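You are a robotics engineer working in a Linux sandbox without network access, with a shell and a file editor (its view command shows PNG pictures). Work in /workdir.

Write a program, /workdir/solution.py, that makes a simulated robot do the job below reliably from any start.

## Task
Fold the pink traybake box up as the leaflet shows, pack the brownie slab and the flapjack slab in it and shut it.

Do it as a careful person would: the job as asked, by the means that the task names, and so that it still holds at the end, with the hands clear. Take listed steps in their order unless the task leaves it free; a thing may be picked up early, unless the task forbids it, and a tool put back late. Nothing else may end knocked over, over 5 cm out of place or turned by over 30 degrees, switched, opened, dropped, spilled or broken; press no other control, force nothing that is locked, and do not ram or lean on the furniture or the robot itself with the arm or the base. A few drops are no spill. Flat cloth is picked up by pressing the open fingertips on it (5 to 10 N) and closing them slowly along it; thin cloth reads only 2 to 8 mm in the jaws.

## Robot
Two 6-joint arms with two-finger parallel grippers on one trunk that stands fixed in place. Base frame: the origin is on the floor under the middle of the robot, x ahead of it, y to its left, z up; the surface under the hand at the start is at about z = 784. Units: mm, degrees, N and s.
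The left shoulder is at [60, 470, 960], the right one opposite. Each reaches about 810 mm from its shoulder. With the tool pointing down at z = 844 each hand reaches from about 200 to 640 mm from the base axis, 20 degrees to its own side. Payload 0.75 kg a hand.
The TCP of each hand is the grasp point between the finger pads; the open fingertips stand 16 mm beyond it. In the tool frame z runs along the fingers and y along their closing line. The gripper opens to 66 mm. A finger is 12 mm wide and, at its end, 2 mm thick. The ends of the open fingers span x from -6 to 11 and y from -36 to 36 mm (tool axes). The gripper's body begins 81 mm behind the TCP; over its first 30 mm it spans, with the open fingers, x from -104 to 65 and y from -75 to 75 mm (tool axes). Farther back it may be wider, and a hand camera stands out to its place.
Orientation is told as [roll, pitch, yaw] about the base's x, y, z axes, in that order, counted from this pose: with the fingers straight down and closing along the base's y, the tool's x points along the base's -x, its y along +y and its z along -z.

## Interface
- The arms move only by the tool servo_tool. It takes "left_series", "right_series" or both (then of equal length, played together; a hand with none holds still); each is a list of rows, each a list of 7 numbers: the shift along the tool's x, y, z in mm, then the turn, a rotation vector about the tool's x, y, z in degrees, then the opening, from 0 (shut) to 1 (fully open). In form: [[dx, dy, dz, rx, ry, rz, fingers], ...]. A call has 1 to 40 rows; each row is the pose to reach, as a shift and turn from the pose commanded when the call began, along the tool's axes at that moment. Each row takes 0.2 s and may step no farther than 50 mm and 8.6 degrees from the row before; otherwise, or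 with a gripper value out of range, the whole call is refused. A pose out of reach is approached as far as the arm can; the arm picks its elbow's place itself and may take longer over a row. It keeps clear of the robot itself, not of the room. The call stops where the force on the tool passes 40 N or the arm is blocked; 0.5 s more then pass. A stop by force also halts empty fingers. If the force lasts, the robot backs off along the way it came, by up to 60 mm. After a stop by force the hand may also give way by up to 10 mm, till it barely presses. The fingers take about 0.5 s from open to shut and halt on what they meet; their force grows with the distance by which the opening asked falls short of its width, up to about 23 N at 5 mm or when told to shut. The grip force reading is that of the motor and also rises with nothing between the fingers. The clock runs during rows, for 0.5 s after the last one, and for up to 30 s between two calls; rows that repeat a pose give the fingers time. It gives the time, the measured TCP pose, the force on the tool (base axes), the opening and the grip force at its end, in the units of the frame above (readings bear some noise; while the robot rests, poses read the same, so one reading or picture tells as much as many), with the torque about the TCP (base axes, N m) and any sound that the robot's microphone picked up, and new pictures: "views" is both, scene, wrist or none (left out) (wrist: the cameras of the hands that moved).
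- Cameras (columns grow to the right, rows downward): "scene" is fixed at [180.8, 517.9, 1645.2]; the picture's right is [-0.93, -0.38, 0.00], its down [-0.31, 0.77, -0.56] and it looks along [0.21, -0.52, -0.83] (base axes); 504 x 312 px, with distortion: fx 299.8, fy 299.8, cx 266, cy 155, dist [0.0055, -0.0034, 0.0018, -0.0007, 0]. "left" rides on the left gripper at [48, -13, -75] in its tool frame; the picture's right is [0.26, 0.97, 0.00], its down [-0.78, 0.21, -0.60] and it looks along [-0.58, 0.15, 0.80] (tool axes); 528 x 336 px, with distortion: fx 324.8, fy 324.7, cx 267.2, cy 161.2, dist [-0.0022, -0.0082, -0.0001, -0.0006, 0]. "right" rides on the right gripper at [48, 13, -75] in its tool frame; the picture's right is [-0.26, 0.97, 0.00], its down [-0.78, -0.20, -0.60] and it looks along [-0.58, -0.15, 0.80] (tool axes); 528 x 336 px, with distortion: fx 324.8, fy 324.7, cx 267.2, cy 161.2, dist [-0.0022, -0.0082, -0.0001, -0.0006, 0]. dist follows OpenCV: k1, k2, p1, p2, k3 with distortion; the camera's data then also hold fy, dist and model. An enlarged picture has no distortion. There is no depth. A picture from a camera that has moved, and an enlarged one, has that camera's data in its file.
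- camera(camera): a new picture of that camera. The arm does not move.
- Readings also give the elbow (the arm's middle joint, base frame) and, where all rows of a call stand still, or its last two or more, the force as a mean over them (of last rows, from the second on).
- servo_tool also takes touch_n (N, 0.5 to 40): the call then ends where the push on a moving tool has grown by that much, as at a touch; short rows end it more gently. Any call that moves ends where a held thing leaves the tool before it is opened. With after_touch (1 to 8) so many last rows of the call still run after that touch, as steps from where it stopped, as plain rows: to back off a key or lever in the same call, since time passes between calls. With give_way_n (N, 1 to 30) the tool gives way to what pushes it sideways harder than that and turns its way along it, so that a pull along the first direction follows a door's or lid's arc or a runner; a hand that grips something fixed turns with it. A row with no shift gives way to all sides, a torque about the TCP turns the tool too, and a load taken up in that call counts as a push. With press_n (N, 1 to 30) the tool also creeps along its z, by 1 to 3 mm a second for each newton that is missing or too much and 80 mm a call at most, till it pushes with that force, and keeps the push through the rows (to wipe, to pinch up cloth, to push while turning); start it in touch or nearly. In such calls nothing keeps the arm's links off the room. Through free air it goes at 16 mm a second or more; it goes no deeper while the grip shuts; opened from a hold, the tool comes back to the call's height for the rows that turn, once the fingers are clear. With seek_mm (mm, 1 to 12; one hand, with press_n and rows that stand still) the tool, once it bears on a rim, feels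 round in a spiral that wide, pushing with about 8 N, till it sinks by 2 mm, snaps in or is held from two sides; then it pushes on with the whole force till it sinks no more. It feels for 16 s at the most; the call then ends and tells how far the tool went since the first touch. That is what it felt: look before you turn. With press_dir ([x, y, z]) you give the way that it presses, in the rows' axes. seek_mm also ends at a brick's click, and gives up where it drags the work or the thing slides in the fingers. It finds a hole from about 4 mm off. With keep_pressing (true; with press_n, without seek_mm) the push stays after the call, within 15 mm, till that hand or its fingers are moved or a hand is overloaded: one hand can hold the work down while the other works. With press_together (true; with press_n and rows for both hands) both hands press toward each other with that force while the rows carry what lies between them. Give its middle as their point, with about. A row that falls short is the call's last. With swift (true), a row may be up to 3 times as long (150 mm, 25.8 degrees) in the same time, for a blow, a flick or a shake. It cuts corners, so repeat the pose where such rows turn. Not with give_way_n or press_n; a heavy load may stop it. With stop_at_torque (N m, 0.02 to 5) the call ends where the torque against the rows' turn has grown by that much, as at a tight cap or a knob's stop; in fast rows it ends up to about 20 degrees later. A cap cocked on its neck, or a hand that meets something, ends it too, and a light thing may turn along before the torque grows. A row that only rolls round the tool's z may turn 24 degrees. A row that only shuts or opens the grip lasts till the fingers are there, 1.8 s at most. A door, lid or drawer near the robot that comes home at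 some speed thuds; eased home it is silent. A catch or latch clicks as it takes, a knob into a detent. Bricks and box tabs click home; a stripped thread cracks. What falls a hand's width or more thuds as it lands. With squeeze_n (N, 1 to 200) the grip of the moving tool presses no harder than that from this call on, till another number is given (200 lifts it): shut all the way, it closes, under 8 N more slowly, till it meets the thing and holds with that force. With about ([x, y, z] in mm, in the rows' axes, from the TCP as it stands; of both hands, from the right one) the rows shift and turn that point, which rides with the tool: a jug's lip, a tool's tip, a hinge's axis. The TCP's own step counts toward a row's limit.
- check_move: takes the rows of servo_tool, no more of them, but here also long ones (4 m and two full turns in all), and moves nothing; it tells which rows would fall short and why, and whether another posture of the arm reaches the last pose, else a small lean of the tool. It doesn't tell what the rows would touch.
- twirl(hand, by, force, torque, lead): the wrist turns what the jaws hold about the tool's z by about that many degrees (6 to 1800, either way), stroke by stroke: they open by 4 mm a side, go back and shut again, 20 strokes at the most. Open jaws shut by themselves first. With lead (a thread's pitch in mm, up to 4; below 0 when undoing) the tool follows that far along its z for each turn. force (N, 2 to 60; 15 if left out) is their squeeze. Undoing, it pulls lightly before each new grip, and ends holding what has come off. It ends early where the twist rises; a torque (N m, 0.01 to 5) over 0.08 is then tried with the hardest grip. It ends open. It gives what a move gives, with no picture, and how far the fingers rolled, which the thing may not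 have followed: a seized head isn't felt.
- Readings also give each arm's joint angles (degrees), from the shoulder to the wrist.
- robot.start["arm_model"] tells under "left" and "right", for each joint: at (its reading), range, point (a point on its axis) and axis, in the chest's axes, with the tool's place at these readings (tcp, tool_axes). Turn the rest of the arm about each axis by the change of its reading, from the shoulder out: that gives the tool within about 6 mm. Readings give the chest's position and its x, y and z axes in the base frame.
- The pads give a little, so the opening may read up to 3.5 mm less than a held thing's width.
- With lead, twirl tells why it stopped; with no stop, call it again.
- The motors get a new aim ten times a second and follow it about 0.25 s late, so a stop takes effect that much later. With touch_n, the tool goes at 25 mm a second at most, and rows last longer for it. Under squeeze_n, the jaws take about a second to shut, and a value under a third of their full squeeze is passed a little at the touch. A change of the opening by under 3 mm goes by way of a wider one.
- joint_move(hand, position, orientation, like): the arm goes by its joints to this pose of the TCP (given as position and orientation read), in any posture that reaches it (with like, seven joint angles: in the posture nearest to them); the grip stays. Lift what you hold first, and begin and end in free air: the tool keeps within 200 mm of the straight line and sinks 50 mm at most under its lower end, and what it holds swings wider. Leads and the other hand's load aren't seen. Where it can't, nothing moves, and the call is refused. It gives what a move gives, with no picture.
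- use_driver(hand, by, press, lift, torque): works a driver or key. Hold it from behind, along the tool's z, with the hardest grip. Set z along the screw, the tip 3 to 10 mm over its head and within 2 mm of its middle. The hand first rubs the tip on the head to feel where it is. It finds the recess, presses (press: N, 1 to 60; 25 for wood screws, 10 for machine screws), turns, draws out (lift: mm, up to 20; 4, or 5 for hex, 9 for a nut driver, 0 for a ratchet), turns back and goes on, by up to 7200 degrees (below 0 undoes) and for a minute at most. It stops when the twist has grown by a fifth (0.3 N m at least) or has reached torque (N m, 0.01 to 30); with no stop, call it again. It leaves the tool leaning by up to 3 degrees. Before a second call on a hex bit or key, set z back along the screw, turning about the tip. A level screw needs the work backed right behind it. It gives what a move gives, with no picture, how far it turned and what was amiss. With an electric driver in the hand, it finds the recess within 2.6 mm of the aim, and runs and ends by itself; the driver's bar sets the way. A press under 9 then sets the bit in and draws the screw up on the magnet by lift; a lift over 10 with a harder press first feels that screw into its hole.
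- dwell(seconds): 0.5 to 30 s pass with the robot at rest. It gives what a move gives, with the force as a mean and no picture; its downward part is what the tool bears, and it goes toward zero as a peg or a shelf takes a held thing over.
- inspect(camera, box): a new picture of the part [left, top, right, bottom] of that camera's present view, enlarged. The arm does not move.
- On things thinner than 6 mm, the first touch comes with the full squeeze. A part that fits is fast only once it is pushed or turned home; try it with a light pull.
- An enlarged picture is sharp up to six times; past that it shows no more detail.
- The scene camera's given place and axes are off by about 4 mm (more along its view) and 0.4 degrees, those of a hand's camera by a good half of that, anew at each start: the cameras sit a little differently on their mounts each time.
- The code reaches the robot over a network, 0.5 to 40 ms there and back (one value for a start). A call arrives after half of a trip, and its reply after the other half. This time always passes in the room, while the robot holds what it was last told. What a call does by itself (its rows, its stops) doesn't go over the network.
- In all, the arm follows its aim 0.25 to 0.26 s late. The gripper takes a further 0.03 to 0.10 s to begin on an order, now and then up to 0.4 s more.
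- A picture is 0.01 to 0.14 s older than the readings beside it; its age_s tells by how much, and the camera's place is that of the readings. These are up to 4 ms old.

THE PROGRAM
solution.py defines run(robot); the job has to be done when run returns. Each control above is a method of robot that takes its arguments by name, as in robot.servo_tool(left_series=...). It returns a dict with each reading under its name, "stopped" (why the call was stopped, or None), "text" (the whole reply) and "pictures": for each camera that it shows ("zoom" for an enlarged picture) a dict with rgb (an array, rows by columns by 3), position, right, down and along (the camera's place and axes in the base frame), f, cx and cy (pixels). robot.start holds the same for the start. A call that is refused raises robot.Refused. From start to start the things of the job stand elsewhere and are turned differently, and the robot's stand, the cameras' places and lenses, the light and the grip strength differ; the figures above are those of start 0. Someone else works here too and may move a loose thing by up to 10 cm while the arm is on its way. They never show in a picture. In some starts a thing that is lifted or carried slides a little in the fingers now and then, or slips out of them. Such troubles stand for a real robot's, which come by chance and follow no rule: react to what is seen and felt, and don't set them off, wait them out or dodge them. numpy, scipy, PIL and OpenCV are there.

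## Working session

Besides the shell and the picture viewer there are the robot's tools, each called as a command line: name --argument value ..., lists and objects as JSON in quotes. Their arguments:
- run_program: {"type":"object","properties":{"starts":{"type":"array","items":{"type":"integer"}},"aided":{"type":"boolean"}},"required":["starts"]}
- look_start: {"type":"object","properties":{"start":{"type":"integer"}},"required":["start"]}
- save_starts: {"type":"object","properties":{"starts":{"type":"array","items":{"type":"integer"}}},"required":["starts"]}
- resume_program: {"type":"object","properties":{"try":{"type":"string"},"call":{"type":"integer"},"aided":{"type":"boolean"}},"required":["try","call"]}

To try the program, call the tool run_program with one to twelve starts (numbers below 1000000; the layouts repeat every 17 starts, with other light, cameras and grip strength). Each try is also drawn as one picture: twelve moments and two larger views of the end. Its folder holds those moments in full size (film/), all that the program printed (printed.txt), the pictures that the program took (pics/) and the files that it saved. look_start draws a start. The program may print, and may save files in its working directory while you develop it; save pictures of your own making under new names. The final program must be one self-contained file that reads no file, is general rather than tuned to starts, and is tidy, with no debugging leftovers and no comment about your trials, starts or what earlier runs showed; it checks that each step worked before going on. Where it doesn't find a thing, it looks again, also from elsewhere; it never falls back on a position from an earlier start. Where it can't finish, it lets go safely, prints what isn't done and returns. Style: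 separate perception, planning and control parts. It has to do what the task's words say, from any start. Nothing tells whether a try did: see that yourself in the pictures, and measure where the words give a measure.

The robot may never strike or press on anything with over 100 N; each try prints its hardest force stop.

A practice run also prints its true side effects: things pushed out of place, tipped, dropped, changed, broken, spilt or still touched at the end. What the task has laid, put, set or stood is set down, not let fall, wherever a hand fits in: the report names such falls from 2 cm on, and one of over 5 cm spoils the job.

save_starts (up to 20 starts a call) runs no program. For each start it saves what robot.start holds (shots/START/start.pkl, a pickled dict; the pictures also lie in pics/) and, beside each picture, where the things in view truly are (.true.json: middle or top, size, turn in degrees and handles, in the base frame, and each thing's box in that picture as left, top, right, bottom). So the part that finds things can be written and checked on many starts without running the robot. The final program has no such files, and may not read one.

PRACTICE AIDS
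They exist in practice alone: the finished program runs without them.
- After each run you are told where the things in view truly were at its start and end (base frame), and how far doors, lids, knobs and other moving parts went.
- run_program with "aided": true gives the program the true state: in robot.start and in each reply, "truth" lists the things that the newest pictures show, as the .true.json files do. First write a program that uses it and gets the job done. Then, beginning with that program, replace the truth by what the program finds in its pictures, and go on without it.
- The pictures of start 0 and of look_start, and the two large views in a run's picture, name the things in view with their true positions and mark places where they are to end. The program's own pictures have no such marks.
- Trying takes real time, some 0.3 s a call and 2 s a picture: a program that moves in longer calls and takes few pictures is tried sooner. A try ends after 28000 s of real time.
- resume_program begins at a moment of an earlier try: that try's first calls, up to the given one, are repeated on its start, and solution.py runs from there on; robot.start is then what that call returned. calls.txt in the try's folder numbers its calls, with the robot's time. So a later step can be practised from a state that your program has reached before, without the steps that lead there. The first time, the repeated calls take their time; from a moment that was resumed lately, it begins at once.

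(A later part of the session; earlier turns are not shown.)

```bash
cd /workdir && ls && wc -l src/*.py && cat src/a_geometry.py
```

```text
G.py
__pycache__
ar.py
design.py
dev
dry.py
ed.py
ev.py
geo.py
keep
lk.py
lv.py
mk.py
mk.sh
mont.py
o.sh
oo.sh
pics
pn.py
pv.py
runs
sc.py
se.py
shots
sl.py
slabs.pkl
solution.py
src
src_v1
st.py
start0
sv.py
  328 src/a_geometry.py
  411 src/b_perception.py
  387 src/c_planning.py
  242 src/d_control.py
  581 src/e_job.py
 1949 total
"""Fold the pink traybake box, pack the brownie and the flapjack in it and shut it.

The file has four parts: geometry (box, hand and arm models), perception (finding
things and calibrating the arms from pictures), planning (hand paths in the box's
frame) and control (running the paths, and the job with its checks).

Box frame: origin on the table under the middle of the base, Y toward the lid,
X toward the far side wall, Z up. Units are mm, degrees, N and s.
"""
import re
from collections import namedtuple
from contextlib import suppress
from itertools import product

import cv2
import numpy as np
from scipy import ndimage
from scipy.spatial import ConvexHull

# =============================================================================
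# Geometry
# =============================================================================

TABLE_Z = 784.0
TABLE_FRICTION = 0.58
HANDS = ("left", "right")
OTHER = {"left": "right", "right": "left"}
EX, EY, EZ = np.eye(3)


def vec(*values):
    return np.array(values, float)


def unit(v):
    return np.asarray(v, float) / np.linalg.norm(v)


def units(rows):
    return rows / (np.linalg.norm(rows, axis=-1, keepdims=True) + 1e-12)


def sin(degrees):
    return np.sin(np.radians(degrees))


def cos(degrees):
    return np.cos(np.radians(degrees))


def bearing(x, y):
    return np.degrees(np.arctan2(y, x))


def wrap(degrees, period=360.0):
    return (degrees + period / 2) % period - period / 2


def turn(rotation_vector):
    """Rotation matrix of a rotation vector in degrees."""
    return cv2.Rodrigues(np.radians(np.asarray(rotation_vector, float)))[0]


def turn_of(matrix):
    """Rotation vector, in degrees, of a rotation matrix."""
    axis = vec(matrix[2, 1] - matrix[1, 2], matrix[0, 2] - matrix[2, 0], matrix[1, 0] - matrix[0, 1]) / 2
    size = np.linalg.norm(axis)
    return axis * bearing((np.trace(matrix) - 1) / 2, size) / max(size, 1e-12)


def about_y(degrees):
    c, s = cos(degrees), sin(degrees)
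    return np.array([[c, 0, s], [0, 1, 0], [-s, 0, c]])


def about_z(degrees):
    c, s = cos(degrees), sin(degrees)
    return np.array([[c, -s, 0], [s, c, 0], [0, 0, 1]])


class Frame(namedtuple("Frame", "p R")):
    """A rigid placement: origin p and axes R (as columns)."""

    @staticmethod
    def on_table(x, y, yaw):
        return Frame(vec(x, y, TABLE_Z), about_z(yaw))

    @property
    def yaw(self):
        return bearing(self.R[0, 0], self.R[1, 0])

    def out(self, points):
        return np.asarray(points, float) @ self.R.T + self.p

    def into(self, points):
        return (np.asarray(points, float) - self.p) @ self.R

    def times(self, other):
        return Frame(self.out(other.p), self.R @ other.R)

    def inverse(self):
        return Frame(-self.p @ self.R, self.R.T)


# ---- the box ----------------------------------------------------------------

CARD = 2.8
SIDES = {"near": -1, "far": 1}
Panel = namedtuple("Panel", "parent hinge outward outline")


def _panels():
    """The blank's panels as they lie flat, each after the panel that it hangs on."""
    def across(*half):
        return np.array(list(half) + [(-x, y) for x, y in half[::-1]], float)

    def strip(parent, y, *half):
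        return Panel(parent, vec(0, y, CARD / 2), np.sign(y) * EY, across(*half))

    panels = {
        "base": Panel(None, None, None, across((81.5, -76.5), (81.5, 76.5))),
        "front wall": strip("base", -76.5, (83.1, -76.5), (83.1, -135.6)),
        "wall top": strip("front wall", -135.6, (78.7, -135.6), (78.7, -142.5)),
        "inner wall": strip("wall top", -142.5, (78.7, -142.5), (75.6, -198.1), (62, -198.1), (60, -201.1),
                            (29, -201.1), (27, -198.1)),
        "back wall": strip("base", 76.5, (81.4, 76.5), (81.4, 135.6)),
        "lid": strip("back wall", 135.6, (77.7, 135.6), (77.7, 278.7)),
        "flap": strip("lid", 278.7, (72.2, 278.7), (60.5, 328.3)),
    }
    ear = np.array([(84.5, 73.2), (138.8, 73.2), (138.8, 112.3), (129, 132.3), (84.5, 132.3)])
    wall = np.array([(81.5, -73.4), (140.7, -73.4), (140.7, 73.4), (81.5, 73.4)])
    wing = np.array([(77.7, 141.9), (91.5, 146.7), (104.7, 157.6), (117.3, 174.7), (128.3, 197.8),
                     (128.3, 251), (77.7, 270.7)])
    for side, sx in SIDES.items():
        panels[f"{side} side"] = Panel("base", vec(81.5 * sx, 0, CARD / 2), sx * EX, wall * (sx, 1))
        panels[f"{side} wing"] = Panel("lid", vec(77 * sx, 0, CARD / 2), sx * EX, wing * (sx, 1))
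        for end, sy in (("front", -1), ("back", 1)):
            panels[f"{side} {end} ear"] = Panel(f"{side} side", vec(0, 73.2 * sy, CARD / 2), sy * EY, ear * (sx, sy))
    return panels


PANELS = _panels()
CREASES = list(PANELS)[1:]
FRONT = ("front wall", "wall top", "inner wall")
BACK = ("back wall", "lid", "flap")
LOCKED = {"front wall": 90.0, "wall top": 82.0, "inner wall": 97.0,
          **{f"{side} {part}": 90.0 for side in SIDES for part in ("side", "front ear")}}
Box = namedtuple("Box", "frame angles")


def hangs_on(name, crease):
    return name is not None and (name == crease or hangs_on(PANELS[name].parent, crease))


def slope(name, angles):
    """By how much a panel is turned by its own crease and the parallel ones that it hangs on."""
    return sum(angle for crease, angle in angles.items() if hangs_on(name, crease))


def panel_frames(angles):
    """For each panel, the frame that takes its points from the flat blank to the folded box."""
    frames = {"base": Frame(np.zeros(3), np.eye(3))}
    for name, panel in PANELS.items():
        if panel.parent:
            R = turn(np.cross(panel.outward, EZ) * angles.get(name, 0.0))
            frames[name] = frames[panel.parent].times(Frame(panel.hinge - R @ panel.hinge, R))
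    return frames


def lifted(points, z):
    return np.column_stack([points, np.full(len(points), z)])


def rim_points(outline, step):
    """Points about `step` apart round a polygon."""
    return np.vstack([np.linspace(a, b, int(np.linalg.norm(b - a) / step) + 1, endpoint=False)
                      for a, b in zip(outline, np.roll(outline, -1, 0))])


def box_corners(angles):
    return np.vstack([frame.out(lifted(PANELS[name].outline, 0)) for name, frame in panel_frames(angles).items()])


def rest_angle(held_at):
    """Where a crease springs back to after it has been held at an angle for some seconds."""
    return 0.64 * max(0.0, held_at - 12)


SLABS = ("brownie", "flapjack")
SLAB = vec(46, 110, 18)  # a slab's frame lies on the table, with Y along its length
SLAB_CORNERS = np.array([(1, 1, 0), (-1, 1, 0), (-1, -1, 0), (1, -1, 0)]) * SLAB / 2
BAND = 50.0  # length of the paper band round its middle

# ---- the hand ---------------------------------------------------------------

OPEN = 66.0
TIP = vec(2.5, 0, 16)  # the point midway between the fingertips, in the tool frame
DOWN = np.diag([-1.0, 1.0, -1.0])


class Solid:
    """A convex body."""

    def __init__(self, points):
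        self.points = np.array(points, float)
        self.planes = np.unique(ConvexHull(self.points).equations.round(6), axis=0)

    @staticmethod
    def of_slices(*slices):
        """From rectangles (z, x from, x to, y from, y to)."""
        return Solid([(x, y, z) for z, x0, x1, y0, y1 in slices for x in (x0, x1) for y in (y0, y1)])

    def distance(self, points):
        """A lower bound of each point's distance; negative inside."""
        return (points @ self.planes[:, :3].T + self.planes[:, 3]).max(-1)


# In tool axes, from TIP; the finger is the one on the +y side, with the jaws shut.
FINGER = Solid.of_slices((0, -5.2, 5.2, 0, 2.3), (-58, -23, 26, 5, 27), (-72, -27, 28, 6, 30), (-90, -19, 19, 6, 30))
PALM = (
    Solid.of_slices((-86, -19, 23, -76, 76), (-112, -19, 23, -76, 76)),  # rail
    Solid.of_slices((-100, -30, 32, -22, 22), (-225, -30, 30, -28, 28)),  # motor and wrist
    Solid.of_slices((-115, -108, -30, -23, 23), (-155, -108, -30, -23, 23)),  # bracket
    Solid.of_slices((-88, 30, 66, -28, 28), (-116, 30, 66, -28, 28)),  # camera
)


def finger_distance(points, gap, side):
    """Distance from one finger (side +1 or -1) of points given in the hand's frame."""
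    return FINGER.distance(points * (1, side, 1) - gap / 2 * EY)


def hand_distance(points, gap):
    return np.min([finger_distance(points, gap, side) for side in (1, -1)] + [s.distance(points) for s in PALM], 0)


def hand_corners(gap):
    """The corners of each of the hand's solids."""
    return [(FINGER.points + gap / 2 * EY) * (1, side, 1) for side in (1, -1)] + [s.points for s in PALM]


# ---- the arms ---------------------------------------------------------------

SHOULDER = {"left": vec(60, 470, 960), "right": vec(60, -470, 960)}
MIRROR = {"left": -1, "right": 1}
UPPER_ARM, FOREARM, WRIST_TO_TCP = vec(59.55, 0, 300), 300.0, 199.7
JOINT_RANGE = np.array([[-175, 175], [-104, 70], [24, 178], [-172, 172], [-103, 124], [-172, 172.0]])
STAND_FRONT, STAND_TOP = 182.0, 833.0
Chain = namedtuple("Chain", "points axes tool")


def chain(hand, q):
    """A point on each joint's axis, the axes, and the tool's frame."""
    s, shoulder = MIRROR[hand], SHOULDER[hand]
    R0 = about_z(s * q[0])
    R1 = R0 @ about_y(q[1])
    R2 = R1 @ about_y(q[2])
    R3 = R2 @ about_z(s * q[3])
    R = R3 @ about_y(q[4]) @ about_z(s * q[5])
    elbow = shoulder + R1 @ UPPER_ARM
    wrist = elbow + FOREARM * R2[:, 2]
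    return Chain(np.array([shoulder, shoulder, elbow, wrist, wrist, wrist]),
                 np.array([s * EZ, R0[:, 1], R0[:, 1], s * R2[:, 2], R3[:, 1], s * R[:, 2]]),
                 Frame(wrist + WRIST_TO_TCP * R[:, 2], R))


def joints_for(hand, tool):
    """Joint angles, elbow up and wrist bent down, for a tool frame; the arm is straight where it is too far."""
    s = MIRROR[hand]
    w = tool.p - WRIST_TO_TCP * tool.R[:, 2] - SHOULDER[hand]
    upper, crank = np.linalg.norm(UPPER_ARM), bearing(UPPER_ARM[2], UPPER_ARM[0])
    bend = np.degrees(np.arccos(np.clip((w @ w - upper ** 2 - FOREARM ** 2) / (2 * upper * FOREARM), -1, 1)))
    swing = bearing(w[0], w[1])
    lift = bearing(w[2], np.hypot(w[0], w[1])) - bearing(upper + FOREARM * cos(bend), FOREARM * sin(bend))
    M = (about_z(swing) @ about_y(lift + bend)).T @ tool.R
    return vec(s * swing, lift - crank, bend + crank, s * bearing(M[0, 2], M[1, 2]),
               bearing(M[2, 2], np.hypot(M[0, 2], M[1, 2])), s * bearing(-M[2, 0], M[2, 1]))


def gravity_levers(links):
    """Gravity's torque on each joint per unit of weight out along the upper arm, forearm, tool z and tool x."""
    points, axes, tool = links
    arms = np.array([(points[2] - points[1]) / FOREARM, (points[3] - points[2]) / FOREARM, tool.R[:, 2], tool.R[:, 0]])
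    levers = np.outer(axes[:, 1], arms[:, 0]) - np.outer(axes[:, 0], arms[:, 1])
    levers[2:, 0] = levers[3:, 1] = 0
    return levers


class ArmModel:
    """Tells from the joint readings where the fingertips and the hand's camera truly are."""

    # Unknowns: joint offsets, camera shift and tilt, stand shift and tilt, flex under weight, link lengths.
    OFFSET, CAMERA_SHIFT, CAMERA_TILT = slice(0, 6), slice(6, 9), slice(9, 12)
    STAND_SHIFT, STAND_TILT, FLEX, LENGTH = slice(12, 15), slice(15, 17), slice(17, 21), slice(21, 23)
    USUAL = np.r_[np.zeros(17), 0, 0.3, 0, 0, -1.5, -0.7]
    SPREAD = np.r_[[1.5] * 3, [3] * 3, [2.3] * 3, [0.25] * 3, 4, 4, 2, 0.7, 0.7, 0.7, 0.7, 0.4, 0.4, 2, 2]

    def __init__(self, hand, errors=USUAL):
        self.hand, self.errors = hand, np.array(errors)
        s = MIRROR[hand]
        right, along = unit([-0.2559 * s, 0.9667, 0]), unit([-0.5767, -0.15266 * s, 0.8025])
        mount = Frame(vec(47.7, 12.65 * s, -74.8), np.column_stack([right, np.cross(along, right), along]))
        self.mount = Frame(errors[self.CAMERA_SHIFT] - TIP, turn(errors[self.CAMERA_TILT])).times(mount)
        tilt = turn([*errors[self.STAND_TILT], 0])
        self.stand = Frame(SHOULDER[hand] - tilt @ SHOULDER[hand] + errors[self.STAND_SHIFT], tilt)

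    def tips(self, q):
        levers = gravity_levers(chain(self.hand, q))
        load = np.r_[levers[1:3] @ (1, 0.5, 0.15, 0), levers[3:5, 2]]
        points, _, tool = chain(self.hand, q + self.errors[self.OFFSET] + np.r_[0, self.errors[self.FLEX] * load, 0])
        longer = self.errors[self.LENGTH] @ (points[2:4] - points[1:3]) / FOREARM
        return self.stand.times(Frame(tool.out(TIP) + longer, tool.R))

    def camera(self, q):
        return self.tips(q).times(self.mount)

    def readings_for(self, tips):
        """The joint readings at which the fingertips are truly at this frame."""
        aim = Frame(tips.p - tips.R @ TIP - 15 * unit(tips.p - SHOULDER[self.hand]), tips.R)
        for _ in range(4):
            got = self.tips(joints_for(self.hand, aim))
            aim = Frame(aim.p + tips.p - got.p, tips.R @ got.R.T @ aim.R)
        return joints_for(self.hand, aim)


def reachable(model, tips):
    q = model.readings_for(tips)
    return bool(np.all(q > JOINT_RANGE[:, 0]) and np.all(q < JOINT_RANGE[:, 1]))
```

```bash
cd /workdir && cat src/b_perception.py
```

```text
# =============================================================================
# Perception
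# =============================================================================

def ramp(values, zero, one):
    return np.clip((values - zero) / (one - zero), 0, 1)


class Camera:
    def __init__(self, data, frame):
        self.frame, self.size = frame, vec(*data["rgb"].shape[1::-1])
        self.focal, self.centre = vec(data["f"], data.get("fy", data["f"])), vec(data["cx"], data["cy"])
        self.distortion = data.get("dist", np.zeros(5))

    def project(self, points):
        local = self.frame.into(points)
        x, y = np.moveaxis(np.clip(local[..., :2] / np.maximum(local[..., 2:], 1e-3), -1.6, 1.6), -1, 0)
        k1, k2, p1, p2, k3 = self.distortion
        r = x * x + y * y
        scale = 1 + r * (k1 + r * (k2 + r * k3))
        return np.stack([x * scale + 2 * p1 * x * y + p2 * (r + 2 * x * x),
                         y * scale + p1 * (r + 2 * y * y) + 2 * p2 * x * y], -1) * self.focal + self.centre

    def pixel_size(self, point):
        return np.linalg.norm(point - self.frame.p) / self.focal[0]


class Picture(Camera):
    """A picture with its camera's frame, its colours relative to white, and where the dark robot hides things."""

    def __init__(self, data, frame, doubt):
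        """`doubt` tells by how much the camera may be off, in mm and in degrees about its PIVOT."""
        super().__init__(data, frame)
        self.doubt = doubt
        rgb = cv2.GaussianBlur(data["rgb"].astype("float32"), (0, 0), 0.6) + 6
        red, blue, self.light = np.log(rgb[..., 0] / rgb[..., 1]), np.log(rgb[..., 2] / rgb[..., 1]), rgb.mean(2)
        grey = (np.abs(red) < 0.22) & (np.abs(blue) < 0.3) & (rgb.max(2) < 250)
        grey &= self.light >= np.percentile(self.light[grey], 60) if grey.any() else False
        self.red, self.blue = (tint - (np.median(tint[grey]) if grey.any() else 0) for tint in (red, blue))
        pink = self.red + 1.5 * np.minimum(cv2.blur(self.blue, (3, 3)) + 0.03, 0)
        card = (pink > 0.3) & (self.light > 50)
        usual = (np.percentile(pink[card], 30), np.median(self.light[card])) if card.sum() > 300 else (0.45, 150)
        pink, shade = pink / usual[0], self.light / usual[1]
        dark = (shade < 0.72) & (cv2.blur(pink, (3, 3)) < 0.7 + 0.3 * ramp(shade, 0.6, 0.4))
        self.pink = np.clip(pink, 0, 1)
        self.hidden = cv2.dilate(cv2.erode(dark.astype("float32"), np.ones((5, 5))), np.ones((11, 11)))


def sample(layer, pixels, outside=0.0):
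    return ndimage.map_coordinates(layer, [pixels[..., 1], pixels[..., 0]], order=1, cval=outside)


def given_frame(data):
    u, _, v = np.linalg.svd(np.column_stack([data["right"], data["down"], data["along"]]))
    return Frame(vec(*data["position"]), u @ v)


PIVOT = 100 * EZ  # in a camera's axes; near the fingertips, for a hand's camera

# ---- following the box ------------------------------------------------------

def crease_along(name, a, b):
    """The crease that an edge of a panel lies along, or None for a cut edge."""
    for crease in CREASES:
        parent, hinge, outward, _ = PANELS[crease]
        if name in (crease, parent) and np.abs((np.array([a, b]) - hinge) @ outward).max() < 1:
            return crease
    return None


def edges(outline):
    """Each edge of a polygon with the way out of it."""
    sense = np.sign(cv2.contourArea(outline.astype("float32"), True))
    corners = lifted(outline, 0)
    return [(a, b, sense * np.cross(unit(b - a), EZ)) for a, b in zip(corners, np.roll(corners, -1, 0))]


def _rim_table():
    """Points along the flat panels' edges: place, the way out of the card, panel, and whether it is a cut edge."""
    rows = []
    for index, (name, panel) in enumerate(PANELS.items()):
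        for a, b, out in edges(panel.outline):
            length, crease = np.linalg.norm(b - a), crease_along(name, a, b)
            if length > 8 and crease in (None, name):
                rows += [(a + s * unit(b - a), out, index, not crease) for s in np.linspace(3, length - 3, int(length / 4))]
    return map(np.array, zip(*rows))


def _inner_points(outline):
    """A grid of points well inside a flat panel."""
    grid = product(*(np.arange(low + 6, high, 11) for low, high in zip(outline.min(0), outline.max(0))))
    inside = [point for point in grid if cv2.pointPolygonTest(outline.astype("float32"), point, True) > 5]
    return lifted(np.reshape(inside, (-1, 2)), CARD / 2)


def _faces(name):
    """The planes that bound a flat panel: normals, distances, and which are pink, as cut edges aren't."""
    outline = PANELS[name].outline
    rows = [(out, out @ a, bool(crease_along(name, a, b))) for a, b, out in edges(outline[ConvexHull(outline).vertices])]
    return [np.array(part) for part in zip((EZ, CARD, True), (-EZ, 0, True), *rows)]


RIM, RIM_OUT, RIM_PANEL, RIM_CUT = _rim_table()
INNER = {name: _inner_points(panel.outline) for name, panel in PANELS.items()}
FACES = [_faces(name) for name in PANELS]
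MOVED_BY = np.array([[hangs_on(name, crease) for crease in CREASES] for name in PANELS])
Rims = namedtuple("Rims", "points across along panel")


def cast(frames, eye, points):
    """For rays from the eye through points: at what part of that way they meet a panel, and whether it is pink there."""
    met, pink = np.full(points.shape[:-1], np.inf), np.zeros(points.shape[:-1], bool)
    for frame, (normals, distances, colours) in zip(frames, FACES):
        rates = (points - eye) @ (frame.R @ normals.T) + 1e-9
        crossings = (distances - normals @ frame.into(eye)) / rates
        entries = np.where(rates < 0, crossings, -np.inf)
        entry = entries.max(-1)
        first = (entry > 0) & (entry < np.minimum(met, np.where(rates > 0, crossings, np.inf).min(-1)))
        met[first], pink[first] = entry[first], colours[entries[first].argmax(-1)]
    return met, pink


def visible_rims(box, picture, among=slice(None)):
    """The rim points at which a picture should show the pink end, with the ways across and along the rim."""
    frames = [box.frame.times(frame) for frame in panel_frames(box.angles).values()]
    eye, panel = picture.frame.p, RIM_PANEL[among]
    origins, axes = (np.array(part)[panel] for part in zip(*frames))
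    normal, outward = axes[:, :, 2], np.einsum("nij,nj->ni", axes, RIM_OUT[among])
    middle = np.einsum("nij,nj->ni", axes, RIM[among] + CARD / 2 * EZ) + origins
    sight, distance = units(eye - middle), np.linalg.norm(eye - middle, axis=1)
    side, along = np.sign(np.sum(sight * normal, 1, keepdims=True)), np.cross(normal, outward)
    across = side * units(np.cross(along, sight))
    points = middle + CARD / 2 * np.where(RIM_CUT[among, None], side * normal, across)
    blur = np.maximum(1.1 * distance / picture.focal[0], 1.2)[:, None] * across
    met, pink = cast(frames, eye, np.array([points - blur, points, points + blur]))
    keep = pink[0] & ~pink[2] & ((1 - met[1]) * distance < 4)
    return Rims(points[keep], across[keep], along[keep], panel[keep])


def find_rims(picture, rims, reach):
    """Where across each rim, within `reach` mm, the pink falls off most: offset, fall, and whether the place shows."""
    step = max(0.7 * picture.pixel_size(rims.points.mean(0)), 0.45) if len(rims.points) else 1.0
    count = int(reach / step) + 4
    offsets = np.arange(-count, count + 1) * step
    start, end, beside = picture.project(rims.points + np.array([0 * rims.along, rims.across, 1.3 * rims.along]))
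    pixels = start[:, None] + offsets[:, None] * (end - start)[:, None]
    pink = np.mean([sample(picture.pink, pixels + k * (beside - start)[:, None]) for k in (-1, 0, 1)], 0)
    shows = sample(picture.hidden, pixels, 1.0) == 0
    fall, offsets = (pink[:, :-4] - pink[:, 4:]) * (shows[:, :-4] & shows[:, 4:]), offsets[2:-2]
    best = 1 + np.argmax((fall * (1 - 0.35 * (offsets / offsets[-1]) ** 2))[:, 1:-1], 1)
    before, peak, after = (fall[np.arange(len(fall)), best + k] for k in (-1, 0, 1))
    offset = offsets[best] + step / 2 * np.clip((before - after) / np.minimum(before - 2 * peak + after, -1e-6), -2, 2)
    return offset, peak * (peak >= np.maximum(before, after)), shows[:, count - 2] & shows[:, count + 2]


def support(box, pictures, crease, among):
    """For each panel, how well the pictures bear out the chosen rims; the crease's own panel also has to look pink."""
    scores = np.zeros(len(PANELS))
    inner = box.frame.out(panel_frames(box.angles)[crease].out(INNER[crease]))
    for picture in pictures:
        pixels = picture.project(inner)
        bare = (sample(picture.pink, pixels) < 0.3) & (sample(picture.hidden, pixels, 1.0) == 0)
        scores[list(PANELS).index(crease)] -= 0.3 * bare.sum()
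        rims = visible_rims(box, picture, among)
        offset, fall, shows = find_rims(picture, rims, 2.5)
        np.add.at(scores, rims.panel, (np.minimum(fall, 0.6) / (1 + (offset / 4) ** 2) - 0.2) * shows)
    return dict(zip(PANELS, scores))


def search_angle(box, pictures, crease):
    """Tries all angles of one crease; the inner wall's takes the narrow wall top along."""
    def turned(by):
        share = 0.45 * (crease == "inner wall")
        return box._replace(angles={**box.angles, crease: box.angles[crease] + (1 - share) * by,
                                    "wall top": box.angles["wall top"] + share * by})

    def merit(by, among):
        scores = support(turned(by), pictures, crease, among)
        farther_out = [name for name in PANELS if name != crease and hangs_on(name, crease)]
        scores.update({name: max(scores[name], -1) for name in farther_out})  # these may stand at other angles
        return sum(scores.values()) - min(abs(by) / 10, 2)

    now = box.angles[crease] + box.angles["wall top"] * (crease == "inner wall")
    low = -3 if PANELS[crease].parent == "base" else -40
    high = {"inner wall": 185, "front wall": 98, "back wall": 94, "lid": 100}.get(crease, 125)
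    turns = np.array([by for by in np.arange(-210, 210, 3.5) if low < now + by < high or by == 0])
    merits = np.array([merit(by, MOVED_BY[RIM_PANEL, CREASES.index(crease)]) for by in turns])
    peaks = sorted(np.flatnonzero(merits == ndimage.maximum_filter1d(merits, 7)), key=lambda i: -merits[i])[:3]
    # All rims judge between the best angles, since a panel also hides some.
    return turned(max(turns[peaks], key=lambda by: merit(by, slice(None))))


def search_place(box, pictures, reach):
    """Tries places and turns of the whole box within `reach` mm, on ever finer grids."""
    step = reach / 6
    while True:
        grid = np.array(list(product(range(-6, 7), range(-6, 7), [0]))) * step
        turns = np.arange(-5, 6) * step / 3.3
        scores = np.zeros((len(turns), len(grid)))
        for picture in pictures:
            rims = visible_rims(box, picture)
            pairs = rims.points[::3] - box.frame.p + np.multiply.outer([-0.8 * step, 0.8 * step], rims.across[::3])
            for score, by in zip(scores, turns):
                pixels = picture.project(pairs[:, None] @ about_z(by).T + grid[:, None] + box.frame.p)
                inner, outer = sample(picture.pink, pixels)
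                score += np.sum((inner - outer - 0.1) * (sample(picture.hidden, pixels[1], 1.0) == 0), 1)
        i, j = np.unravel_index(np.argmax(scores - np.linalg.norm(grid, axis=1) / reach), scores.shape)
        box = box._replace(frame=Frame(box.frame.p + grid[j], about_z(turns[i]) @ box.frame.R))
        if step < 4:
            return box
        step /= 2.7


Fit = namedtuple("Fit", "box covariance shown matched")


def fit(box, pictures, doubts, reaches=(7, 4, 2.5, 2.5)):
    """Moves the box, its creases and the pictures' frames till the rims lie on the edges that the pictures show.

    `doubts` are the spreads of the box's x, y and yaw and of each crease. The result tells the covariance of these
    and of each picture's shift and turn, and for each panel how many rim points showed and how many matched.
    """
    spreads = np.concatenate([doubts] + [np.repeat(picture.doubt, 3) for picture in pictures])
    change = np.zeros(len(spreads))
    for reach in reaches:
        rows, offsets, noises, panels, shown = [], [], [], [], np.zeros(len(PANELS))
        frames = [box.frame.times(frame) for frame in panel_frames(box.angles).values()][1:]
        hinges = [(frame.out(PANELS[name].hinge), frame.R @ np.cross(PANELS[name].outward, EZ))
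                  for name, frame in zip(CREASES, frames)]
        for i, picture in enumerate(pictures):
            rims = visible_rims(box, picture)
            offset, fall, shows = find_rims(picture, rims, reach)
            lever = [np.radians(np.cross(rims.points - origin, rims.across)) @ axis
                     for origin, axis in [(box.frame.p, EZ), *hinges, (picture.frame.out(PIVOT), np.eye(3))]]
            row = np.zeros((len(offset), len(spreads)))
            row[:, :len(doubts)] = np.column_stack([rims.across[:, :2], lever[0], np.transpose(lever[1:-1]) * MOVED_BY[rims.panel]])
            row[:, len(doubts) + 6 * i:][:, :6] = -np.column_stack([rims.across, lever[-1]])
            found = fall > 0.25
            rows.append(row[found]), offsets.append(offset[found]), panels.append(rims.panel[found])
            noises.append(0.4 + 0.5 * np.linalg.norm(rims.points[found] - picture.frame.p, axis=1) / picture.focal[0])
            shown += np.bincount(rims.panel[shows | found], minlength=len(PANELS))
        rows, offsets, noises, panels = map(np.concatenate, (rows, offsets, noises, panels))
        step = np.zeros(len(spreads))
        for width in np.geomspace(reach, max(reach / 5, 0.8), 6):
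            weights = 1 / noises ** 2 / (1 + ((offsets - rows @ step) / width) ** 2) ** 2
            covariance = np.linalg.inv(rows.T * weights @ rows + np.diag(spreads ** -2.0))
            step = covariance @ (rows.T * weights @ offsets - change / spreads ** 2)
        change += step
        box = Box(Frame(box.frame.p + (*step[:2], 0), about_z(step[2]) @ box.frame.R),
                  {name: box.angles[name] + by for name, by in zip(CREASES, step[3:])})
        for picture, (shift, tilt) in zip(pictures, step[len(doubts):].reshape(-1, 2, 3)):
            pivot, R = picture.frame.out(PIVOT), turn(tilt)
            picture.frame = Frame(pivot + shift - R @ pivot, R).times(picture.frame)
    matched = np.bincount(panels[np.abs(offsets - rows @ step) < 1.5 * noises], minlength=len(PANELS))
    return Fit(box, covariance, shown, matched)


def convincing(result):
    return result.matched.sum() > max(40, 0.55 * result.shown.sum())


def follow(box, pictures, changed):
    """The box as the pictures show it, after the given creases have been worked on; None if it isn't near its place."""
    frames = [picture.frame for picture in pictures]
    doubts = np.r_[6, 6, 3, [10 if name in changed else 0.5 + 3 * (abs(box.angles[name]) > 3) for name in CREASES]]
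    best = None
    for reach in (15, 130):
        for picture, frame in zip(pictures, frames):
            picture.frame = frame
        guess = search_place(box, pictures, reach)
        for crease in changed:
            guess = guess if crease == "wall top" else search_angle(guess, pictures, crease)
        result = fit(guess, pictures, doubts)
        if best is None or result.matched.sum() > 1.15 * best.matched.sum():
            best = result
        if best.matched.sum() > max(80, 0.72 * best.shown.sum()):
            break
    return best if convincing(best) else None


# ---- finding the blank and the slabs ----------------------------------------

def table_grid(step):
    """Points, by x and y, over all of the table that the arms may reach."""
    return np.stack(np.meshgrid(np.arange(150, 800, step), np.arange(-450, 700, step), TABLE_Z, indexing="ij"), -1)[:, :, 0]


def find_blank(pictures):
    """The flat blank, wherever it lies, or None."""
    step = 6.0
    grid = table_grid(step)
    views = [(picture, picture.project(grid)) for picture in pictures]
    pink = sum((sample(picture.pink, pixels) - 0.4) * (1 - sample(picture.hidden, pixels, 1.0)) for picture, pixels in views)
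    places = []
    for yaw in range(-180, 180, 4):
        shape = np.zeros((117, 117), "float32")
        for panel in PANELS.values():
            corners = lifted(panel.outline, 0) @ about_z(yaw).T
            cv2.fillPoly(shape, [np.round(corners[:, 1::-1] / step + 58).astype("int32")], 1)
        scores = cv2.filter2D(pink.astype("float32"), -1, shape, borderType=cv2.BORDER_CONSTANT)
        places.append((scores.max(), *grid.reshape(-1, 3)[scores.argmax(), :2], yaw))
    result = follow(Box(Frame.on_table(*max(places)[1:]), dict.fromkeys(CREASES, 0.0)), pictures, ())
    return result and result.box


def slab_colours(picture, name):
    """How much each pixel looks like a slab's paper band, and like its cake."""
    red, blue = cv2.blur(picture.red, (3, 3)), cv2.blur(picture.blue, (3, 3))
    if name == "flapjack":
        return ramp(red, -0.05, -0.22), ramp(blue, -0.15, -0.38) * ramp(red, 0, 0.1)
    bright = ramp(picture.light / np.percentile(picture.light, 92), 0.45, 0.65)
    return (cv2.morphologyEx(bright * ramp(np.abs(red), 0.3, 0.18), cv2.MORPH_CLOSE, np.ones((5, 5))),
            (1 - bright) * (0.3 + 0.7 * ramp(red - blue, 0.08, 0.22)) * ramp(red + 2 * blue, 0.5, 0.3))


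def slab_likeness(picture, colours, origins, R, step):
    """For slabs at these origins: how like a slab its band and its two ends look, and how unlike it the ground round it."""
    half = SLAB / 2
    x, y = (part.ravel() for part in np.meshgrid(*(np.linspace(0.7 - size, size - 0.7, int(2 * size / step)) for size in half[:2])))
    top = np.column_stack([x, y, np.full(len(x), SLAB[2])])
    ring = rim_points(np.array([(1, 1), (-1, 1), (-1, -1), (1, -1)]) * (half[:2] + step / 2), step)
    eye = (picture.frame.p - origins.mean(0)) @ R
    facing_eye = np.any((np.abs(ring) > half[:2]) & (np.sign(ring) * (eye[:2] - ring) > 0), 1)
    ring = np.column_stack([ring, SLAB[2] * ~facing_eye])
    band, cake = colours

    def mean(layer, points):
        return sample(layer, picture.project(points @ R.T + origins[:, None]), 0.5).mean(1)

    return np.array([mean(band, top[np.abs(y) < BAND / 2]), mean(cake, top[y > BAND / 2]), mean(cake, top[y < -BAND / 2]),
                     1 - mean(cake, ring)])


def fit_slab(picture, name, slab, least=0.4):
    """Moves and turns a slab in its plane till it fits a picture; None if it doesn't."""
    colours = [cv2.GaussianBlur(layer, (0, 0), 1.0 / picture.pixel_size(slab.p)) for layer in slab_colours(picture, name)]
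    shifts = np.array(list(product(range(-2, 3), range(-2, 3), [0])))
    for step in (5, 2.5, 1.2, 0.6):
        origins, turns = slab.out(shifts * step), [slab.R @ about_z(by * step) for by in range(-2, 3)]
        likeness = np.array([slab_likeness(picture, colours, origins, R, 3.0).T for R in turns])
        i, j = np.unravel_index(np.argmax(likeness @ (2, 1, 1, 1)), likeness.shape[:2])
        slab = Frame(origins[j], turns[i])
    return slab if likeness[i, j].min() > least and likeness[i, j].mean() > least + 0.2 else None


def find_slab(picture, name):
    """A slab that lies flat anywhere in a picture, or None."""
    band, cake = colours = slab_colours(picture, name)
    grid = table_grid(6.0)
    pixels = picture.project(grid + SLAB[2] * EZ)
    likely = (cv2.blur(sample(band, pixels), (5, 5)) > 0.6) & (cv2.blur(sample(cake, pixels), (19, 19)) > 0.07)
    if not likely.any():
        return None
    origins, yaws = grid[likely], np.arange(-90, 90, 10)
    scores = np.array([slab_likeness(picture, colours, origins, about_z(yaw), 11.0).prod(0) for yaw in yaws])
    i, j = np.unravel_index(scores.argmax(), scores.shape)
    return fit_slab(picture, name, Frame(origins[j], about_z(yaws[i])), 0.55)


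# ---- calibrating the arms on the flat blank ---------------------------------

View = namedtuple("View", "hand joints picture place")


def locate_camera(picture, blank, reach):
    """Moves a picture's frame till it fits the flat blank; gives the covariance of its shift and turn, or None."""
    picture.frame = blank.frame.times(search_place(blank, [picture], reach).frame.inverse()).times(picture.frame)
    result = fit(blank, [picture], np.full(3 + len(CREASES), 1e-3), (min(reach / 2, 12), 6, 4, 2.5, 2.5))
    return result.covariance[-6:, -6:] if convincing(result) else None


def calibrate(views, blanks, models):
    """The arm models and the blank's places that explain the hands' views of it best, and the views that agree."""
    count = len(ArmModel.USUAL)
    usual = np.r_[ArmModel.USUAL, ArmModel.USUAL, np.ravel([(*blank.frame.p[:2], blank.frame.yaw) for blank in blanks])]
    spread = np.r_[ArmModel.SPREAD, ArmModel.SPREAD, [12, 12, 2] * len(blanks)]
    values = np.r_[models["left"].errors, models["right"].errors, usual[2 * count:]]
    scatter = np.diag(np.repeat([0.7, 0.18], 3) ** 2)

    def unpack(x):
        return ({hand: ArmModel(hand, x[i * count:][:count]) for i, hand in enumerate(HANDS)},
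                [blank._replace(frame=Frame.on_table(*place)) for blank, place in zip(blanks, x[2 * count:].reshape(-1, 3))])

    def misses(x):
        arms, places = unpack(x)
        rows = [np.zeros(0)]
        for view, seen, weight in located:
            told, seen = arms[view.hand].camera(view.joints), places[view.place].frame.times(seen)
            rows.append(weight @ np.r_[seen.out(PIVOT) - told.out(PIVOT), turn_of(seen.R @ told.R.T)])
        return np.concatenate(rows)

    for reach in (50, 10):
        located = []
        for view in views:
            view.picture.frame = models[view.hand].camera(view.joints)
            covariance = locate_camera(view.picture, blanks[view.place], reach)
            if covariance is not None:
                located.append((view, blanks[view.place].frame.inverse().times(view.picture.frame),
                                np.linalg.inv(np.linalg.cholesky(covariance + scatter))))
        start = misses(values)
        slopes = np.transpose([(misses(values + 0.01 * step) - start) / 0.01 for step in np.diag(spread)])
        for width in np.geomspace(20, 4, 8):
            miss = misses(values)
            sizes = np.linalg.norm(miss.reshape(-1, 6), axis=1)
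            weighted = slopes.T / np.repeat(1 + (sizes / width) ** 2, 6)
            values = values - spread * np.linalg.solve(weighted @ slopes + np.eye(len(values)),
                                                       weighted @ miss + (values - usual) / spread)
        models, blanks = unpack(values)
    return models, blanks, [view for (view, _, _), size in zip(located, sizes) if size < 5]
```

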